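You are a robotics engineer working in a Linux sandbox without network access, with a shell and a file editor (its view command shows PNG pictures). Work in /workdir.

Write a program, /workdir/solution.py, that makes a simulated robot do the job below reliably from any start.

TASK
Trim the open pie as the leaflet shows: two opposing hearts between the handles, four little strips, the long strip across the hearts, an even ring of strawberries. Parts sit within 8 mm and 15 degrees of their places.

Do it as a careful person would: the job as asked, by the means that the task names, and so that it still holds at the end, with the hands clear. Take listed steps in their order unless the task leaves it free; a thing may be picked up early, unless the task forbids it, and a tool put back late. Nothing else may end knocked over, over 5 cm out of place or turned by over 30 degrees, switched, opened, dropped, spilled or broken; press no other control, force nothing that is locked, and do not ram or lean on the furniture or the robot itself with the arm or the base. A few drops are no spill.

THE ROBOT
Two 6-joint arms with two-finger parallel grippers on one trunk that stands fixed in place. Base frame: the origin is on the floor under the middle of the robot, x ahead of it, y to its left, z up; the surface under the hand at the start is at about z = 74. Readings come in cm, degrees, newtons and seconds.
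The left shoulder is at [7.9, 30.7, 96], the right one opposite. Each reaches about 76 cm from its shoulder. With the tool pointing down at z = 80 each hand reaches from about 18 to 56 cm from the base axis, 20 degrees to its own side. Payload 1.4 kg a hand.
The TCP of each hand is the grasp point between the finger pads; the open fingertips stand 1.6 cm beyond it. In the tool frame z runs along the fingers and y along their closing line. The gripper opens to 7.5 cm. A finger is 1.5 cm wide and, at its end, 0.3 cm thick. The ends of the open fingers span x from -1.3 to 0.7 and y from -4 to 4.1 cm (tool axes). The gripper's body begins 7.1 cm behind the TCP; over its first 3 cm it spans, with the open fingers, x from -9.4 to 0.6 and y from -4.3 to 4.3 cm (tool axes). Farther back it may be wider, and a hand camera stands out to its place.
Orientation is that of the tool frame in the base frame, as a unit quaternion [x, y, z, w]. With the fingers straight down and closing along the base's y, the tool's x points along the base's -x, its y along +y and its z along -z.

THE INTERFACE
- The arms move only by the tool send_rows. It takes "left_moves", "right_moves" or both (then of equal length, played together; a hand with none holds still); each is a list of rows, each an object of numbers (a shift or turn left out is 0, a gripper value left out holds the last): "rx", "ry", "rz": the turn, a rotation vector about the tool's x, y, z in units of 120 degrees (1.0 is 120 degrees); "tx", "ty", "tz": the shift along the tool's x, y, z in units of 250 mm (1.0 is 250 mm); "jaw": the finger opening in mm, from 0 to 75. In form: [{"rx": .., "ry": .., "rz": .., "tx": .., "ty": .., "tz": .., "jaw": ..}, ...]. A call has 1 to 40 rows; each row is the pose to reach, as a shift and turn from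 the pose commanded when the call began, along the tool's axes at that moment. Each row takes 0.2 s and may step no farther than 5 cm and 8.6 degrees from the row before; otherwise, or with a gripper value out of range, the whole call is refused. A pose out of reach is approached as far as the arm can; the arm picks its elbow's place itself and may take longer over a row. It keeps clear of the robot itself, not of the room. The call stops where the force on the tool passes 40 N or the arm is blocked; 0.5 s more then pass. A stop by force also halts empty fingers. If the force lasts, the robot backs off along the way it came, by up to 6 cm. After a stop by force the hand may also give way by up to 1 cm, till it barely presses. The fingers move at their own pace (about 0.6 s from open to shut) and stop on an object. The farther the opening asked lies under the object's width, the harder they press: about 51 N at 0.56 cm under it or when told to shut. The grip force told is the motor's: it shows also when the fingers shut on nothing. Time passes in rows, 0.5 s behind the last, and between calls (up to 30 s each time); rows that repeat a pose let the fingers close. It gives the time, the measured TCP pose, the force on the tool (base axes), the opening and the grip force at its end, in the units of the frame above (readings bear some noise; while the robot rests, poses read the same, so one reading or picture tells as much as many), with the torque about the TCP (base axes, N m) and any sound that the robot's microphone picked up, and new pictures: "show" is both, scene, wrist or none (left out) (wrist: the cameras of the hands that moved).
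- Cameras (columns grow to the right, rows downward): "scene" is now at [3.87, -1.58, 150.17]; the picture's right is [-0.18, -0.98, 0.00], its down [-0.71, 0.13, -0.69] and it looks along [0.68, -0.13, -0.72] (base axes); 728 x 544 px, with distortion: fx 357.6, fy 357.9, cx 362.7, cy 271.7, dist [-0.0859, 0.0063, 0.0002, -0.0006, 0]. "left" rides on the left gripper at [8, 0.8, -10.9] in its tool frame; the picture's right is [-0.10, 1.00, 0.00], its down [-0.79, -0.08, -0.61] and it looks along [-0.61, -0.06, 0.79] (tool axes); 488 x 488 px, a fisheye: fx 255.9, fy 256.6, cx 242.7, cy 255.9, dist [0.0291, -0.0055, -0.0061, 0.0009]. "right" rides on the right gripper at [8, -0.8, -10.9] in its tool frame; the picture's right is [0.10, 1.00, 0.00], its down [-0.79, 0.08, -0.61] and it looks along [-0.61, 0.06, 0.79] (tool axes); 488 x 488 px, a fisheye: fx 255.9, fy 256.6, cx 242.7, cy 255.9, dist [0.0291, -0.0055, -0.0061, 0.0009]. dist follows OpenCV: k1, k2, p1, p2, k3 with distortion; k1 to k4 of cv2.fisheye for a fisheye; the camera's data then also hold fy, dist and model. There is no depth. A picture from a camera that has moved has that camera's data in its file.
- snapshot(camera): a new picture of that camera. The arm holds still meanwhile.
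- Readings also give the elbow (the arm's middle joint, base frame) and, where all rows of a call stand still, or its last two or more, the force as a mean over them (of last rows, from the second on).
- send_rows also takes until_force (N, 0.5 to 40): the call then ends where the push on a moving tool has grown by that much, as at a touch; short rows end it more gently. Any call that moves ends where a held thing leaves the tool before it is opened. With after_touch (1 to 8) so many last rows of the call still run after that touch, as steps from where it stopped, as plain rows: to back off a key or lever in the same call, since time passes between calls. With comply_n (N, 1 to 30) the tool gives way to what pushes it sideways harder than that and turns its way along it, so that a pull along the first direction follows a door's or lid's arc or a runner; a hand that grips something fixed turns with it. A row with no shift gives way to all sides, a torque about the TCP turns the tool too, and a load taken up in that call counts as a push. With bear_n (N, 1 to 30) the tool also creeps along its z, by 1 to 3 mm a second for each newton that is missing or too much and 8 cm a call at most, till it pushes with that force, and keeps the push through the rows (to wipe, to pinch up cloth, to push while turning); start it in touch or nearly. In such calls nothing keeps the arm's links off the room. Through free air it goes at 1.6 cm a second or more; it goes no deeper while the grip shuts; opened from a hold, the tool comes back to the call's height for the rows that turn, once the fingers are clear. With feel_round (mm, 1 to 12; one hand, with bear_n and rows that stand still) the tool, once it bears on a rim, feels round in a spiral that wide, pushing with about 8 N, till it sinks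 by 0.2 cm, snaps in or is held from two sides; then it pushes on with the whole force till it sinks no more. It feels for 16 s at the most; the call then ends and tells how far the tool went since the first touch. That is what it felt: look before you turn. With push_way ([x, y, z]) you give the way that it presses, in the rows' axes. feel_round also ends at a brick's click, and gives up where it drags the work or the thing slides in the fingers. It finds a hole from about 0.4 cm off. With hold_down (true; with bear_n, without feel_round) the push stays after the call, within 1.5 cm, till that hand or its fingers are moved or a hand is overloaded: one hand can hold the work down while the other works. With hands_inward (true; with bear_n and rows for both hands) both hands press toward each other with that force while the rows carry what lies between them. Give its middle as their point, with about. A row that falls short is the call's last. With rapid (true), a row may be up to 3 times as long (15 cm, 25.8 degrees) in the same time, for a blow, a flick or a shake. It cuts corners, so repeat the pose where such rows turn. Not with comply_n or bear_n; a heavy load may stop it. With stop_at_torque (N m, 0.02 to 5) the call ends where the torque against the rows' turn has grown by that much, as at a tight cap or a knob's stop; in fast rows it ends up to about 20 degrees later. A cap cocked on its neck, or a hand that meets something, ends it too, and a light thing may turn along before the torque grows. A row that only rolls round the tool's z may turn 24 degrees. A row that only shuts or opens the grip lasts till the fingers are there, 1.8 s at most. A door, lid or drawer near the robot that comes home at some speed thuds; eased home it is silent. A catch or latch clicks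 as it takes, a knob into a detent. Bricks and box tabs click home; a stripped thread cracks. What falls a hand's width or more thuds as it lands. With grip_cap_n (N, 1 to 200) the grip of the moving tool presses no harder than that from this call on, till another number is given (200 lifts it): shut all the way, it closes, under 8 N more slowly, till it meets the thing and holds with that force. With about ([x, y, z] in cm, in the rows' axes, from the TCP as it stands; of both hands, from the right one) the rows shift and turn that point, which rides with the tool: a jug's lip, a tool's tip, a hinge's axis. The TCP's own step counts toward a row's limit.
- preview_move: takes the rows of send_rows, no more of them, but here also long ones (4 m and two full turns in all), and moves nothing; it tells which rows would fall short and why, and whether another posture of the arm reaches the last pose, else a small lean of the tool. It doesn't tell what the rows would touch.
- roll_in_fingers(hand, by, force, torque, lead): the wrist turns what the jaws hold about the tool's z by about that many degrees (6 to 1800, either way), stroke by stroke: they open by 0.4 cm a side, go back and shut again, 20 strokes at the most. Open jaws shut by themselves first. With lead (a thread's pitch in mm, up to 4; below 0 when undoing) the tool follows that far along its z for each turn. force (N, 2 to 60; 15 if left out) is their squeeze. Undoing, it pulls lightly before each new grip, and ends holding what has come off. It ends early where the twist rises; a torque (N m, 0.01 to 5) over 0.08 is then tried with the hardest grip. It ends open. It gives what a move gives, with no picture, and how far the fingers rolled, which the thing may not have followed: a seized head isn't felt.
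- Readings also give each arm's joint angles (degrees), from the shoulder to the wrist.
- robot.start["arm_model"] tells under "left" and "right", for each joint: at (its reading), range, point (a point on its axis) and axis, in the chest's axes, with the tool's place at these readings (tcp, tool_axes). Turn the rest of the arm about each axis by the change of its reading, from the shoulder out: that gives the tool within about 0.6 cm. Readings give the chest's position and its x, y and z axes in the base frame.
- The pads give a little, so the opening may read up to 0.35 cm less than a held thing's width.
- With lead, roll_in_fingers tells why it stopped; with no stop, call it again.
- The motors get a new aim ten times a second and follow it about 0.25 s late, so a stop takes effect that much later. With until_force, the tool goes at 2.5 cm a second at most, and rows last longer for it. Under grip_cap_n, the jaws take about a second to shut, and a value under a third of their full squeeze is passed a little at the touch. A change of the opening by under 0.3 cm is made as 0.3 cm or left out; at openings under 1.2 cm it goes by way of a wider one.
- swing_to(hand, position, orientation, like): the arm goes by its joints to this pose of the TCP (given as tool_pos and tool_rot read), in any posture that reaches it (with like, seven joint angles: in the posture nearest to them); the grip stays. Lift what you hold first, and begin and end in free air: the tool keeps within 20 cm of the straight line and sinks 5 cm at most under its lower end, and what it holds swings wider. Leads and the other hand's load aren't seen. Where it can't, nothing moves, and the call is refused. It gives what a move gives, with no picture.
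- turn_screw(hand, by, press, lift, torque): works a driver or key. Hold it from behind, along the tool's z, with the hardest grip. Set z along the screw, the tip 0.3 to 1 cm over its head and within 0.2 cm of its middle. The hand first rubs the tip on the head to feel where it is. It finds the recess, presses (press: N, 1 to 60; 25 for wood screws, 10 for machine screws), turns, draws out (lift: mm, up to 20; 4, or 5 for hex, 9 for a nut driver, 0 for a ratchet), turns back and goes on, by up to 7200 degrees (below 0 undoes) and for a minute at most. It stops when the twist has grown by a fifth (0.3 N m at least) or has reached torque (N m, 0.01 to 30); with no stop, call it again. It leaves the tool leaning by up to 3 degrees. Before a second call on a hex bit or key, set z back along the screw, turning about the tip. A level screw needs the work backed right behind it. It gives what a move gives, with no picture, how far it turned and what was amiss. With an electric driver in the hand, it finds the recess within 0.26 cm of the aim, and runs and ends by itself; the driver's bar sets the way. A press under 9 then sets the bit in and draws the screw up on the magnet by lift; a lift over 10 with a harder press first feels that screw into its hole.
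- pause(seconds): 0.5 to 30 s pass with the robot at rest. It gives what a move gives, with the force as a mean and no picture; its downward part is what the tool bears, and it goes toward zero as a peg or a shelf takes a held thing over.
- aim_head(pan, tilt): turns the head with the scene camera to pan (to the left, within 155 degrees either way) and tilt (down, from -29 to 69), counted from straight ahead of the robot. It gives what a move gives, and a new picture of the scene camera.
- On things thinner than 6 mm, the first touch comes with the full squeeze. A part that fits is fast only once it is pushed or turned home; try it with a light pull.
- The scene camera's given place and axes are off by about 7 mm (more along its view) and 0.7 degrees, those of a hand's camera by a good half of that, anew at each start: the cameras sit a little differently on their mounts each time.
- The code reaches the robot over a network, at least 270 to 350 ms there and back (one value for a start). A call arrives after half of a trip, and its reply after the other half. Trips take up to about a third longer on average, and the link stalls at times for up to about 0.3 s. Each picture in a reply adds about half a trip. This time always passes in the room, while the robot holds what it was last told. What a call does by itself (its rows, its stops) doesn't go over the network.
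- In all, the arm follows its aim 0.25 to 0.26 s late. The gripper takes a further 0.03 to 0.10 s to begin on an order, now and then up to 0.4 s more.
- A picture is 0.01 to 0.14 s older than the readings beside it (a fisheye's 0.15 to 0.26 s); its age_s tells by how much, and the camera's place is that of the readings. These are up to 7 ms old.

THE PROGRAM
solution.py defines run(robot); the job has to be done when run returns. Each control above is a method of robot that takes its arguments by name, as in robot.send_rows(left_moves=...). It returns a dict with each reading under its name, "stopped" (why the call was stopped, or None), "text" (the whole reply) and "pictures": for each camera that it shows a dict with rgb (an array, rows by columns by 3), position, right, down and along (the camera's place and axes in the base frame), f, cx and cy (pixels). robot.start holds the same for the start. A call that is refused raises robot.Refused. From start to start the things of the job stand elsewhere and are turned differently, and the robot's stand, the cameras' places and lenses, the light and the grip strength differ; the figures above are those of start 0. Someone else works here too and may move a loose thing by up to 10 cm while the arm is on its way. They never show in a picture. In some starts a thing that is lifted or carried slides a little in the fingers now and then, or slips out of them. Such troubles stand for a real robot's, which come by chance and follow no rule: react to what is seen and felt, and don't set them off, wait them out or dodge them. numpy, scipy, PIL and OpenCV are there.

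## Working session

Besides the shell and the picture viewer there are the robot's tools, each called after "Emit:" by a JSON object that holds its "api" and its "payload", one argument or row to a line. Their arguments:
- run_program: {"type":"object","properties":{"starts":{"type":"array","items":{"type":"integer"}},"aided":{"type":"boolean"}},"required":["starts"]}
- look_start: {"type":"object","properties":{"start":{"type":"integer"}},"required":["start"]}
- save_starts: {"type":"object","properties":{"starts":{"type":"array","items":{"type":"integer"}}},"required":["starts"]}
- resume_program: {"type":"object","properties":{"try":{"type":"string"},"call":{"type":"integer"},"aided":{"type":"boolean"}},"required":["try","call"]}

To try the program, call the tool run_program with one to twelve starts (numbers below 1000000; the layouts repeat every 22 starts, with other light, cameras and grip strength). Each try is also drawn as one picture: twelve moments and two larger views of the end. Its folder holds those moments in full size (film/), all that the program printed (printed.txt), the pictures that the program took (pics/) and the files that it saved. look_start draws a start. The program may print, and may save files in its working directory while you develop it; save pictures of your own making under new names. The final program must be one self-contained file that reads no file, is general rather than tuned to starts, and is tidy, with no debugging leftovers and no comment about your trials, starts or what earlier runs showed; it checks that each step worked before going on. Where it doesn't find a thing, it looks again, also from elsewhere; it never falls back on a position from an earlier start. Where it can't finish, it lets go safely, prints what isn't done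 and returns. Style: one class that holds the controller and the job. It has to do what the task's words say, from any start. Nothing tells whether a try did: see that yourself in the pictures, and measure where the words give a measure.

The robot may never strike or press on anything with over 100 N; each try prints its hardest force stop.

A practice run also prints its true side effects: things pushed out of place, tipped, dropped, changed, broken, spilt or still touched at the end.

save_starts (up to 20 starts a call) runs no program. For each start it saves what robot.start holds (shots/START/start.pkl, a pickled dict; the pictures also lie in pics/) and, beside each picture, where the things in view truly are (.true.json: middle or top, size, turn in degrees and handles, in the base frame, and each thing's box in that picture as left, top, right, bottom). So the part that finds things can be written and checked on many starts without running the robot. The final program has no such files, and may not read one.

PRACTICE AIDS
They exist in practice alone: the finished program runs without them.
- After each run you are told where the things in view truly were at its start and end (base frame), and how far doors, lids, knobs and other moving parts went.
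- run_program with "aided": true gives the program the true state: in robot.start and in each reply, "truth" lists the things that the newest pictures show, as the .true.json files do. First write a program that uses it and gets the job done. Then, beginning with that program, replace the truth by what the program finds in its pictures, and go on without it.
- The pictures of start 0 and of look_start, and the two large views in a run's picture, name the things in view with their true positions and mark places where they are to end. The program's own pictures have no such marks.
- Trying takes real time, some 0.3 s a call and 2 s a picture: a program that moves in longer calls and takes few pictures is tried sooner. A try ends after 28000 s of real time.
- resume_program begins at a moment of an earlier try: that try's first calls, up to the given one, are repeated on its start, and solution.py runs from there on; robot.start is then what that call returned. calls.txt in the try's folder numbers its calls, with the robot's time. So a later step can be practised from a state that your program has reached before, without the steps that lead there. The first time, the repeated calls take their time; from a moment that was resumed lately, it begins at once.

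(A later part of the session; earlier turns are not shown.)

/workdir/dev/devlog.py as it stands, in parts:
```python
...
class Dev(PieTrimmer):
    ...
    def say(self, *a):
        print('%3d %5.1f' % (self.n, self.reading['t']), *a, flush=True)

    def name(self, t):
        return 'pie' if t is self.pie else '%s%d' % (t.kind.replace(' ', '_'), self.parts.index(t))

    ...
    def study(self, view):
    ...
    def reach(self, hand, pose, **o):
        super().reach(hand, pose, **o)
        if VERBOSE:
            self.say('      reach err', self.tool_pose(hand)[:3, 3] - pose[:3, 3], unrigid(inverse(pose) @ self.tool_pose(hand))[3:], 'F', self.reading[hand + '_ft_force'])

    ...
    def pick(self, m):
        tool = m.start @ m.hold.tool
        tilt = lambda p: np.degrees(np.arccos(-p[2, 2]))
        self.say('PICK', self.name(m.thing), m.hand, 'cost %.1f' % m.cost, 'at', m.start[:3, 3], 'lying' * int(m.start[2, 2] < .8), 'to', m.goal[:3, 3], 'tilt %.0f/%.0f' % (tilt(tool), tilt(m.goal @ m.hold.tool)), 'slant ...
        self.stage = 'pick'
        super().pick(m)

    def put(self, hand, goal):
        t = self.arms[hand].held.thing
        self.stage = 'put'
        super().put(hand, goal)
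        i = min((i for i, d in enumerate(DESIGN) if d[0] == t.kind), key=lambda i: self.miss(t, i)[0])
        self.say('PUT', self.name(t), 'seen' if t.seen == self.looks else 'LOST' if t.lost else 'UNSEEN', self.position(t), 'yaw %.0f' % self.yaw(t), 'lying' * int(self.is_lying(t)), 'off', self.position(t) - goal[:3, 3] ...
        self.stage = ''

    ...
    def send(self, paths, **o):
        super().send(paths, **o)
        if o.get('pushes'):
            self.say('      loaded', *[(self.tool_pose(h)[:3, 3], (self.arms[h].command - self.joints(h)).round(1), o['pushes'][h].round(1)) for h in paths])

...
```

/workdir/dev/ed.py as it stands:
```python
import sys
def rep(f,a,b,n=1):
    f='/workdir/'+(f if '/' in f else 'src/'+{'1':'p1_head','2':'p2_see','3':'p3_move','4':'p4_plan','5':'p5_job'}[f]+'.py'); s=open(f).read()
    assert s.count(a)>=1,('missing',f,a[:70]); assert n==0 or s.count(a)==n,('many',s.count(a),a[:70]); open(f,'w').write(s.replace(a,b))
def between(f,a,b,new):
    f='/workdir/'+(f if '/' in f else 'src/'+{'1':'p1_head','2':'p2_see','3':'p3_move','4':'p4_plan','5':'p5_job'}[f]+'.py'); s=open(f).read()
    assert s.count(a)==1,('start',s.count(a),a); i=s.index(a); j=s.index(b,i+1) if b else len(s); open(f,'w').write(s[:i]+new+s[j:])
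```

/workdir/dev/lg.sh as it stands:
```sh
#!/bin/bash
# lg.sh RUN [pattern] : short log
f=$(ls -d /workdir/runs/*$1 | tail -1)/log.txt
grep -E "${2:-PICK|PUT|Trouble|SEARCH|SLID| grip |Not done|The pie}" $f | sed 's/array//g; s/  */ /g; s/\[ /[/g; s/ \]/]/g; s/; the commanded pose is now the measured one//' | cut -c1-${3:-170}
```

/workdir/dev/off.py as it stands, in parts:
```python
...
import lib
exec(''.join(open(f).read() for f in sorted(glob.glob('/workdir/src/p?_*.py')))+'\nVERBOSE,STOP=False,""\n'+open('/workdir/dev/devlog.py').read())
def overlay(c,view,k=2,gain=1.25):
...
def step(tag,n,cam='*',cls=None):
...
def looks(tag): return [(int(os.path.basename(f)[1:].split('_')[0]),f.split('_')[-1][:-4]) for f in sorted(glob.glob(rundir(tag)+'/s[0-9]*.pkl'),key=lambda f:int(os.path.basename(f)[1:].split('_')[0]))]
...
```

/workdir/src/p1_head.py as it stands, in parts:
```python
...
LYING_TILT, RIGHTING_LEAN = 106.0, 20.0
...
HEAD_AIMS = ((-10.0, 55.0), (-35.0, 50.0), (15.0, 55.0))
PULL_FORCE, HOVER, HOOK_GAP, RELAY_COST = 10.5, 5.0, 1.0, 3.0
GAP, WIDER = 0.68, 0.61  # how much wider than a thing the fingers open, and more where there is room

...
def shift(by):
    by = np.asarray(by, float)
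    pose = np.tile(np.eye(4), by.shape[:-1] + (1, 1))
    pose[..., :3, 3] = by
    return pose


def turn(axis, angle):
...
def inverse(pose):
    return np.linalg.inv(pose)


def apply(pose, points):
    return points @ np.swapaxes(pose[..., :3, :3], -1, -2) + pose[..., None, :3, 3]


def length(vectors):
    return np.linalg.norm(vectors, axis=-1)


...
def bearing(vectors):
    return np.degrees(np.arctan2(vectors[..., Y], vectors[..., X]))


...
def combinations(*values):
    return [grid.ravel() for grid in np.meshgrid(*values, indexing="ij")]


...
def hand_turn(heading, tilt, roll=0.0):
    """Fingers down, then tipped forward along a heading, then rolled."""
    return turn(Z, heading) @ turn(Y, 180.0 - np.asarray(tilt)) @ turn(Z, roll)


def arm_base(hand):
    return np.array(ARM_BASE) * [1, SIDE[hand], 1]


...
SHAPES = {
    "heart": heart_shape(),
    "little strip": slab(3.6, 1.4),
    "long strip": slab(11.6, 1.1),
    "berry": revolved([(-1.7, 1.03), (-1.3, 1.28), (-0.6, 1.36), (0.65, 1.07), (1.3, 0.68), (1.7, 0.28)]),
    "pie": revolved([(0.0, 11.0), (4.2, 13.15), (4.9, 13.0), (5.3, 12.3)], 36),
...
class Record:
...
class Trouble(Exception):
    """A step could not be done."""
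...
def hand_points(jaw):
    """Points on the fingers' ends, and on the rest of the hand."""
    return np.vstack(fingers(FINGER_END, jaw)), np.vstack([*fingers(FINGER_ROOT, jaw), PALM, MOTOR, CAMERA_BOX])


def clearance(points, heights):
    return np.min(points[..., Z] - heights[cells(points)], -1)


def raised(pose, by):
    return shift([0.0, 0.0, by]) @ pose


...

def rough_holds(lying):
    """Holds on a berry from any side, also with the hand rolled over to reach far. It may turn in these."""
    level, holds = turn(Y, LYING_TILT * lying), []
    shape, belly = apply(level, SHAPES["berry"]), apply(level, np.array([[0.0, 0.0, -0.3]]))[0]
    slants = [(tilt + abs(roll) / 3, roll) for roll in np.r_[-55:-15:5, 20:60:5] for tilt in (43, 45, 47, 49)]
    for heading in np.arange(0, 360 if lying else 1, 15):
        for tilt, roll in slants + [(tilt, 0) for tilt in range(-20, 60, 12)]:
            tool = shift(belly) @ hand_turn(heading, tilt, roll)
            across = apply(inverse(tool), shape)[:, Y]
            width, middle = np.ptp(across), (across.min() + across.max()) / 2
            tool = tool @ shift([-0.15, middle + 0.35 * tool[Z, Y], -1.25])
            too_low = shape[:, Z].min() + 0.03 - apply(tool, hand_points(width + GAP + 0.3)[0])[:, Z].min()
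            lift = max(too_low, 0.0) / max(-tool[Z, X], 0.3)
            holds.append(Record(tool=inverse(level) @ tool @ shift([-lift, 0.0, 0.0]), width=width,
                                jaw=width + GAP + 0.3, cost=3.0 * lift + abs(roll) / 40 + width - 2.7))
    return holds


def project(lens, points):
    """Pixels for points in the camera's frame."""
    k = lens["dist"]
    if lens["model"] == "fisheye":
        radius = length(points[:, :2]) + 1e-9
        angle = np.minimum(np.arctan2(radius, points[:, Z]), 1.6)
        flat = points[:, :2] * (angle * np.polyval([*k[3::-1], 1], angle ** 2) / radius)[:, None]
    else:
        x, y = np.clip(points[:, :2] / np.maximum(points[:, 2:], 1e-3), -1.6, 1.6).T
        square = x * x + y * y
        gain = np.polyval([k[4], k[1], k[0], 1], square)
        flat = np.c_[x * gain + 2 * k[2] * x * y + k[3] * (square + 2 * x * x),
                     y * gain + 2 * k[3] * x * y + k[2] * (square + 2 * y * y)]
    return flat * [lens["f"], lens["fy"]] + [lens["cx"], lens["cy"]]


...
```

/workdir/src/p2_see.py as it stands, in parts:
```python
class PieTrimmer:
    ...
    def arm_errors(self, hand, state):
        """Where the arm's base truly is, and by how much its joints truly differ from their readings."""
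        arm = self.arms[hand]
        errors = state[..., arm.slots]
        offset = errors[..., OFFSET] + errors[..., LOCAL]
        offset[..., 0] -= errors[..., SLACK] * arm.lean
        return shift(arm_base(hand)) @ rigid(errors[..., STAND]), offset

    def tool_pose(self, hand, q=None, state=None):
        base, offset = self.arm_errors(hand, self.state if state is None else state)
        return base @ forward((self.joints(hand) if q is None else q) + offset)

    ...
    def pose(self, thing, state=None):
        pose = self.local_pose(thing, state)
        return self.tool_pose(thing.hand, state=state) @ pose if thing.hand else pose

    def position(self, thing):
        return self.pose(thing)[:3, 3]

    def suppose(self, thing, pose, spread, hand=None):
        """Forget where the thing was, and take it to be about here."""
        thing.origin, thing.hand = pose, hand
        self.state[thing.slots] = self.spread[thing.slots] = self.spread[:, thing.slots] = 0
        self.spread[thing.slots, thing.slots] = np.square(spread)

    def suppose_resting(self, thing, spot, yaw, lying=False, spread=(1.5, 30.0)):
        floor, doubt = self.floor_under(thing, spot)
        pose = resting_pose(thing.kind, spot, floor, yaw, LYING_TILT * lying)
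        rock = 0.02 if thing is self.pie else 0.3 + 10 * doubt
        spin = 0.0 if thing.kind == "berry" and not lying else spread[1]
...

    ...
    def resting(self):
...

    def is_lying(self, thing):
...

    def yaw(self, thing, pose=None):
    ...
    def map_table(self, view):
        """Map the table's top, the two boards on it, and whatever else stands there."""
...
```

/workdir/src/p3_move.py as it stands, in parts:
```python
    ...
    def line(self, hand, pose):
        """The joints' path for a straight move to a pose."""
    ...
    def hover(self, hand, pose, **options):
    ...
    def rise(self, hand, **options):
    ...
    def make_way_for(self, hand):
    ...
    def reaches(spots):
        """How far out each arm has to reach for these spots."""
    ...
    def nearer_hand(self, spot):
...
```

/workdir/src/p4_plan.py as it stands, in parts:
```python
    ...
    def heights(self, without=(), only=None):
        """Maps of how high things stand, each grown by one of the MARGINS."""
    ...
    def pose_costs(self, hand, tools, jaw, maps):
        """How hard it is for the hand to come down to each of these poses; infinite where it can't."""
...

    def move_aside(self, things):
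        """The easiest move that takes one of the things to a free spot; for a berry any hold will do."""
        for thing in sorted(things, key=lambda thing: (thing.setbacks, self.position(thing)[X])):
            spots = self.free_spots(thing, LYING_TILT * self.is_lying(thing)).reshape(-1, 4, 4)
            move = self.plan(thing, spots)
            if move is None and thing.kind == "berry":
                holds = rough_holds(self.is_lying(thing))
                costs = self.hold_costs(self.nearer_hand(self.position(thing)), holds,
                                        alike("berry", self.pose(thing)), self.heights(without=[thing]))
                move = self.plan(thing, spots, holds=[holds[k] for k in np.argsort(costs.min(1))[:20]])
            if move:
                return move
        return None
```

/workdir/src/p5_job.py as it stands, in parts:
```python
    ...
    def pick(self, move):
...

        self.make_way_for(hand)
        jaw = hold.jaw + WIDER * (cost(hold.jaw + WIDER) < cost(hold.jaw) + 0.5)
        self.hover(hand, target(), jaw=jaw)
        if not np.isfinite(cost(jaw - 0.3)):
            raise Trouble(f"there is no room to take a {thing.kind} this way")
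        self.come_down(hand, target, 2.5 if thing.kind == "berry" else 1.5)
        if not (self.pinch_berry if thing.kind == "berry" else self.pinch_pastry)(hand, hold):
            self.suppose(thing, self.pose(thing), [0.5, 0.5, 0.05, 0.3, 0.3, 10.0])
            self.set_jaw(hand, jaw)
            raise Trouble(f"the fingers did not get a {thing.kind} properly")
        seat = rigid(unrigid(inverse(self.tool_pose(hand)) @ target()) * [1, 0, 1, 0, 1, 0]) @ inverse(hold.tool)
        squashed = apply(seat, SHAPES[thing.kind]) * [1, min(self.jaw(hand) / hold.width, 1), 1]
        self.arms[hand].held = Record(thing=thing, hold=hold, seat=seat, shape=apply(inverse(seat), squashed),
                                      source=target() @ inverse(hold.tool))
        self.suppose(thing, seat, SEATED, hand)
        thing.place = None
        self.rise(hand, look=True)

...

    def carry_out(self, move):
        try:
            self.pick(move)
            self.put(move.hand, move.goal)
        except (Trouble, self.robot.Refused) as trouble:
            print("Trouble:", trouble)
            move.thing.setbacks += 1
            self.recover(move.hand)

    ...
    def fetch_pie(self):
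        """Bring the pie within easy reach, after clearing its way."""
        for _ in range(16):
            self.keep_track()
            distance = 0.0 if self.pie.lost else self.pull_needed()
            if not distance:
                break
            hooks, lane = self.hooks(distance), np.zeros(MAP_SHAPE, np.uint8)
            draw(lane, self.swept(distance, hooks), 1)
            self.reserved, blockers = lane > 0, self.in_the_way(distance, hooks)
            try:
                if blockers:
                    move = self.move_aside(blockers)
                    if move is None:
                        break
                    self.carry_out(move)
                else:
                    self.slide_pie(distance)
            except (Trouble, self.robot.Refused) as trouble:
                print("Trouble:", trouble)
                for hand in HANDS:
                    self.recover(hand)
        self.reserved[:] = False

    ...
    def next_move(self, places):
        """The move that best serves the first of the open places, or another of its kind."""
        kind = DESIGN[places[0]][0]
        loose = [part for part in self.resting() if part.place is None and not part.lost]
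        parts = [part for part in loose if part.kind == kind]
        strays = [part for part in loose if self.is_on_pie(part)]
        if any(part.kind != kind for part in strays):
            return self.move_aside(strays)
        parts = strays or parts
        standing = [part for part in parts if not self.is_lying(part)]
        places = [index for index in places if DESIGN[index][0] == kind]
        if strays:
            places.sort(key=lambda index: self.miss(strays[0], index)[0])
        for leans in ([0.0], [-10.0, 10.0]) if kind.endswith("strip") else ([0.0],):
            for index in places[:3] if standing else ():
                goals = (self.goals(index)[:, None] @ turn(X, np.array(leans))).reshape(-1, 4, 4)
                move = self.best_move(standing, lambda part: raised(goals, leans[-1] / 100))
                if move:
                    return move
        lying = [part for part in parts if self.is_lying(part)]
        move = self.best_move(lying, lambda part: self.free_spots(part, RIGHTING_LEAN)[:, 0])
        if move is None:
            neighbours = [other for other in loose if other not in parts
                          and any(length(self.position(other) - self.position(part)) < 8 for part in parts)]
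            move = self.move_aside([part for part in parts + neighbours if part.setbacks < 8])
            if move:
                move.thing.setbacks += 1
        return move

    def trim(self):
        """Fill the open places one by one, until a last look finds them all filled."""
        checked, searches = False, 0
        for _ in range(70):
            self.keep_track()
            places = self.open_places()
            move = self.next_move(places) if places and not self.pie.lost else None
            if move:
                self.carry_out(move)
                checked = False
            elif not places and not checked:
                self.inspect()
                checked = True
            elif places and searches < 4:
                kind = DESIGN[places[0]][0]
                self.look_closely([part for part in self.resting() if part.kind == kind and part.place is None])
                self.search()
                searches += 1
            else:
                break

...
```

```bash
cd /workdir/dev; python - <<'E'
from ed import *
between('1','def rough_holds(lying):','def project(',
'''def rough_holds(lying):
    """Holds on a berry from any side, also with the hand rolled over to reach far. It may turn in these."""
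    level, holds = turn(Y, LYING_TILT * lying), []
    shape, belly = apply(level, SHAPES["berry"]), apply(level, np.array([[0.0, 0.0, -0.3]]))[0]
    slants = [(tilt + abs(roll) / 3, roll) for roll in np.r_[-45:-15:5, 20:50:5] for tilt in (42, 44, 46, 48)]
    for heading in np.arange(0, 360 if lying else 1, 15):
        for tilt, roll in slants + [(tilt, 0) for tilt in range(-20, 60, 12)]:
            tool = shift(belly) @ hand_turn(heading, tilt, roll) @ shift([-0.15, 0.0, -1.25])
            across = apply(inverse(tool), shape)[:, Y]
            tool, width = tool @ shift([0.0, (across.min() + across.max()) / 2, 0.0]), np.ptp(across)
            jaw = width + GAP + 0.3 * (roll == 0)
            lift = max(shape[:, Z].min() + 0.03 - apply(tool, hand_points(jaw)[0])[:, Z].min(), 0.0)
            upward = tool[Z, :3] * [1, 0, 1]
            holds.append(Record(tool=inverse(level) @ tool @ shift(lift * upward / (upward @ upward)),
                                width=width, jaw=jaw, cost=3.0 * lift + (roll / 25) ** 2 + 2 * (width - 2.7)))
    return holds


''')
rep('4','''    def move_aside(self, things):''','''    def plan_stroke(self, berry):
        """The best way to draw a far berry nearer, with the side of the shut fingers laid on its top."""
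        spot, points = self.position(berry), apply(self.pose(berry), SHAPES["berry"])
        hand, top = self.nearer_hand(spot), points[points[:, Z] > points[:, Z].max() - 0.05].mean(0)
        aside, tilt, side, beyond, stroke = combinations(np.arange(-30, 31, 5), [66, 69, 72], [-1, 1],
                                                         [0.7, 1.2, 2.0], [2.5, 5.0])
        heading, maps = bearing(spot - arm_base(hand)) + aside, self.heights(without=[berry])
        tools = (shift(top) @ hand_turn(heading, tilt, 90.0 * side)
                 @ shift(np.c_[0 * side + 0.1, side * (0.3 + 0.26 * beyond), beyond - 1.6]))
        ways = shift(-stroke[:, None] * turn(Z, heading)[:, :3, X])
        costs = np.maximum(*(self.pose_costs(hand, poses, 0.0, maps) for poses in (tools, ways @ tools)))
        costs[clearance(apply(ways, points), maps[0]) < -0.3] = np.inf
        costs += abs(aside) / 20 - beyond - stroke / 2
        best = np.argmin(costs)
        if np.isfinite(costs[best]):
            return Record(thing=berry, hand=hand, hold=None, tool=shift(-spot) @ tools[best], way=ways[best])
        return None

    def move_aside(self, things):''')
rep('5','''    def carry_out(self, move):
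        try:
            self.pick(move)
            self.put(move.hand, move.goal)
''','''    def draw_nearer(self, move):
        """Slide a berry toward the robot under a light touch; the soft arm gives way by what it is sent too low."""
        hand, berry, start = move.hand, move.thing, self.position(move.thing)

        def target():
            if berry.lost or length(self.position(berry) - start) > 1.5:
                raise Trouble("a berry is not where it was")
            return shift(self.position(berry)) @ move.tool

        self.make_way_for(hand)
        self.hover(hand, target(), jaw=3.0)
        self.reach(hand, raised(target(), 2.0), look=True)
        self.reach(hand, raised(target(), 0.7), jaw=0.0)
        pressed = raised(target(), -1.8)
        self.reach(hand, pressed)
        self.suppose_resting(berry, start + 0.7 * move.way[:3, 3], self.yaw(berry), self.is_lying(berry))
        berry.lost = True
        self.send({hand: self.line(hand, move.way @ pressed)}, pace=0.2)
        self.reach(hand, raised(self.tool_pose(hand), 3.0))
        self.rise(hand, look=True, jaw=4.0)
        if berry.lost or length(self.position(berry) - start) < 1.0:
            raise Trouble("a berry did not come nearer")

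    def carry_out(self, move):
        try:
            if move.hold is None:
                self.draw_nearer(move)
            else:
                self.pick(move)
                self.put(move.hand, move.goal)
''')
rep('5','''            self.suppose(thing, self.pose(thing), [0.5, 0.5, 0.05, 0.3, 0.3, 10.0])
''','''            self.suppose(thing, self.pose(thing), [0.5, 0.5, 0.05, 0.3, 0.3, 10.0])
            thing.lost = True
''')
between('5','        standing = [part for part in parts if not self.is_lying(part)]','        places = [index','''        far = [part for part in parts if kind == "berry" and min(self.reaches(self.position(part))) > FAR]
        standing = [part for part in parts if not self.is_lying(part) and part not in far]
''')
between('5','        if move is None:\n            neighbours','    def trim(self):','''        for berry in () if move else far:
            if berry.setbacks % 4 < 3 and not self.is_lying(berry):
                move = move or self.plan_stroke(berry)
        if move is None:
            neighbours = [other for other in loose if other not in parts
                          and any(length(self.position(other) - self.position(part)) < 8 for part in parts)]
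            move = self.move_aside([part for part in parts + neighbours if part.setbacks < 8])
            for berry in far:
                move = move or berry.setbacks < 8 and self.plan_stroke(berry)
            if move:
                move.thing.setbacks += 1
        return move

''')
rep('1','PULL_FORCE, HOVER, HOOK_GAP, RELAY_COST = 10.5, 5.0, 1.0, 3.0','PULL_FORCE, HOVER, HOOK_GAP, RELAY_COST = 10.5, 5.0, 1.0, 3.0\nFAR = 69.5  # from this far out a standing berry is drawn nearer before it is taken')
rep('dev/devlog.py','''    def put(self, hand, goal):''','''    def draw_nearer(self, m):
        self.say('RAKE', self.name(m.thing), self.position(m.thing), 'r %.1f' % min(self.reaches(self.position(m.thing))), 'lying' * int(self.is_lying(m.thing)), m.way[:3, 3])
        self.stage = 'rake'
        super().draw_nearer(m)
        self.say('RAKED', self.position(m.thing), 'r %.1f' % min(self.reaches(self.position(m.thing))), 'lying' * int(self.is_lying(m.thing)))

    def put(self, hand, goal):''')
E
sed -i 's/PICK|PUT|Trouble/PICK|PUT|RAKE|Trouble/' lg.sh
cat > e8.py <<'E'
from off import *
def world(s):
    tag='023_start%d'%s; n=[n for n,c in looks(tag) if c=='scene'][1]
    c,v=step(tag,n); c.map_table(v); c.study(v); return c
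def desc(t): 
    return 'tilt %.0f slant %.2f head %.0f'%(np.degrees(np.arccos(-t[2,2])),t[2,1],bearing(t[:3,2]))
if __name__=='__main__':
  for s in range(12):
    c=world(s); base=c.arm_errors('right',c.state)[0][:3,3]
    B=sorted([p for p in c.resting() if p.kind=='berry'],key=lambda p:length((c.position(p)-base)[:2]))
    if s not in (5,8): c.pie.origin=shift([-20,0,0])@c.pie.origin
    for b in B:
        r=length((c.position(b)-base)[:2])
        if r>66:
            t0=time.time(); m=c.plan_stroke(b); m2=c.move_aside([b])
            print(s,'r %.1f %.1f'%(r,min(c.reaches(c.position(b)))),'L'*int(c.is_lying(b)),m and (desc(m.tool),m.way[:2,3]),'|',m2 and (desc(m2.start@m2.hold.tool),'w %.2f hc %.1f'%(m2.hold.width,m2.hold.cost)),'%.1fs'%(time.time()-t0))
        b.lost=True
E
python e8.py
```

```text
0 r 66.2 66.3  ('tilt 66 slant -0.91 head -24', array([-4.57,  2.04])) | ('tilt 54 slant -0.00 head -0', 'w 2.50 hc 1.5') 0.2s
0 r 68.0 67.8  ('tilt 66 slant 0.91 head -51', array([-1.59,  1.93])) | ('tilt 46 slant -0.00 head -15', 'w 2.79 hc 0.0') 0.2s
0 r 69.9 69.9  ('tilt 66 slant -0.91 head -15', array([-4.83,  1.3 ])) | ('tilt 54 slant 0.00 head -15', 'w 2.50 hc 1.5') 0.1s
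0 r 73.6 73.4  ('tilt 66 slant -0.91 head -20', array([-4.7,  1.7])) | ('tilt 60 slant -0.50 head -15', 'w 3.00 hc 3.5') 0.2s
1 r 68.0 67.6  ('tilt 66 slant 0.91 head -52', array([-1.53,  1.98])) | ('tilt 46 slant 0.00 head -15', 'w 2.79 hc 0.0') 0.2s
1 r 68.3 67.9  ('tilt 66 slant -0.91 head -4', array([-4.99,  0.35])) | ('tilt 54 slant -0.00 head 15', 'w 2.50 hc 1.5') 0.1s
2 r 66.4 68.4  ('tilt 66 slant 0.91 head 14', array([-4.85, -1.22])) | ('tilt 46 slant 0.00 head 15', 'w 2.79 hc 0.0') 0.2s
3 r 66.1 66.1  ('tilt 66 slant 0.91 head -1', array([-5.  ,  0.09])) | ('tilt 46 slant -0.00 head -0', 'w 2.79 hc 0.0') 0.3s
3 r 66.4 66.4  ('tilt 66 slant 0.91 head -10', array([-4.93,  0.84])) | ('tilt 46 slant 0.00 head -15', 'w 2.79 hc 0.0') 0.3s
4 r 67.0 66.1  ('tilt 66 slant -0.91 head -27', array([-4.47,  2.24])) | ('tilt 46 slant 0.00 head -15', 'w 2.79 hc 0.0') 0.2s
4 r 68.3 67.0  ('tilt 66 slant 0.91 head -30', array([-4.32,  2.51])) | ('tilt 50 slant -0.00 head -30', 'w 2.79 hc 0.0') 0.2s
4 r 72.4 71.5  ('tilt 66 slant -0.91 head -8', array([-4.95,  0.7 ])) | ('tilt 58 slant 0.43 head -30', 'w 2.95 hc 2.4') 0.3s
5 r 66.1 65.3  ('tilt 66 slant -0.91 head -47', array([-1.71,  1.83])) | ('tilt 46 slant -0.00 head -30', 'w 2.79 hc 0.0') 0.2s
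5 r 70.8 70.1  ('tilt 66 slant 0.91 head -6', array([-4.97,  0.56])) | ('tilt 54 slant -0.30 head -15', 'w 2.70 hc 1.7') 0.1s
5 r 75.4 74.5  ('tilt 66 slant -0.91 head -23', array([-4.6 ,  1.97])) | None 0.1s
6 r 71.5 72.7  ('tilt 66 slant 0.91 head -3', array([-4.99,  0.23])) | ('tilt 54 slant -0.30 head -0', 'w 2.50 hc 2.6') 0.1s
6 r 72.2 73.3  ('tilt 66 slant 0.91 head 2', array([-5.  , -0.17])) | ('tilt 58 slant 0.31 head -15', 'w 2.50 hc 2.6') 0.1s
7 r 68.1 70.5  ('tilt 66 slant 0.91 head 0', array([-5.  , -0.04])) | ('tilt 46 slant -0.00 head -0', 'w 2.79 hc 0.0') 0.2s
7 r 71.8 74.2  ('tilt 66 slant 0.91 head -6', array([-4.97,  0.55])) | ('tilt 58 slant 0.31 head -30', 'w 2.50 hc 2.6') 0.1s
9 r 69.2 70.4  ('tilt 66 slant 0.91 head -41', array([-3.77,  3.28])) | ('tilt 50 slant -0.00 head -15', 'w 2.79 hc 0.0') 0.2s
9 r 73.1 74.7  ('tilt 66 slant -0.91 head -8', array([-4.96,  0.66])) | ('tilt 60 slant 0.49 head -15', 'w 3.00 hc 3.5') 0.2s
10 r 69.5 70.3  ('tilt 66 slant -0.91 head -1', array([-2.5 ,  0.04])) | ('tilt 50 slant 0.00 head 0', 'w 2.79 hc 0.0') 0.2s
10 r 72.3 73.1  ('tilt 66 slant -0.91 head -5', array([-4.98,  0.45])) | ('tilt 58 slant 0.42 head -30', 'w 2.95 hc 2.4') 0.3s
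10 r 72.6 73.4  ('tilt 66 slant -0.91 head -18', array([-2.38,  0.78])) | ('tilt 58 slant -0.42 head 0', 'w 2.95 hc 2.4') 0.2s
11 r 67.6 67.8 L ('tilt 66 slant -0.91 head -18', array([-4.74,  1.58])) | ('tilt 49 slant 0.26 head -46', 'w 3.08 hc 1.4') 0.7s
11 r 71.1 71.8  ('tilt 66 slant -0.91 head 24', array([-4.57, -2.03])) | ('tilt 54 slant -0.00 head -0', 'w 2.50 hc 1.5') 0.2s
11 r 72.7 73.2  ('tilt 66 slant -0.91 head -1', array([-5. ,  0.1])) | ('tilt 60 slant 0.50 head -30', 'w 3.00 hc 3.5') 0.3s
```

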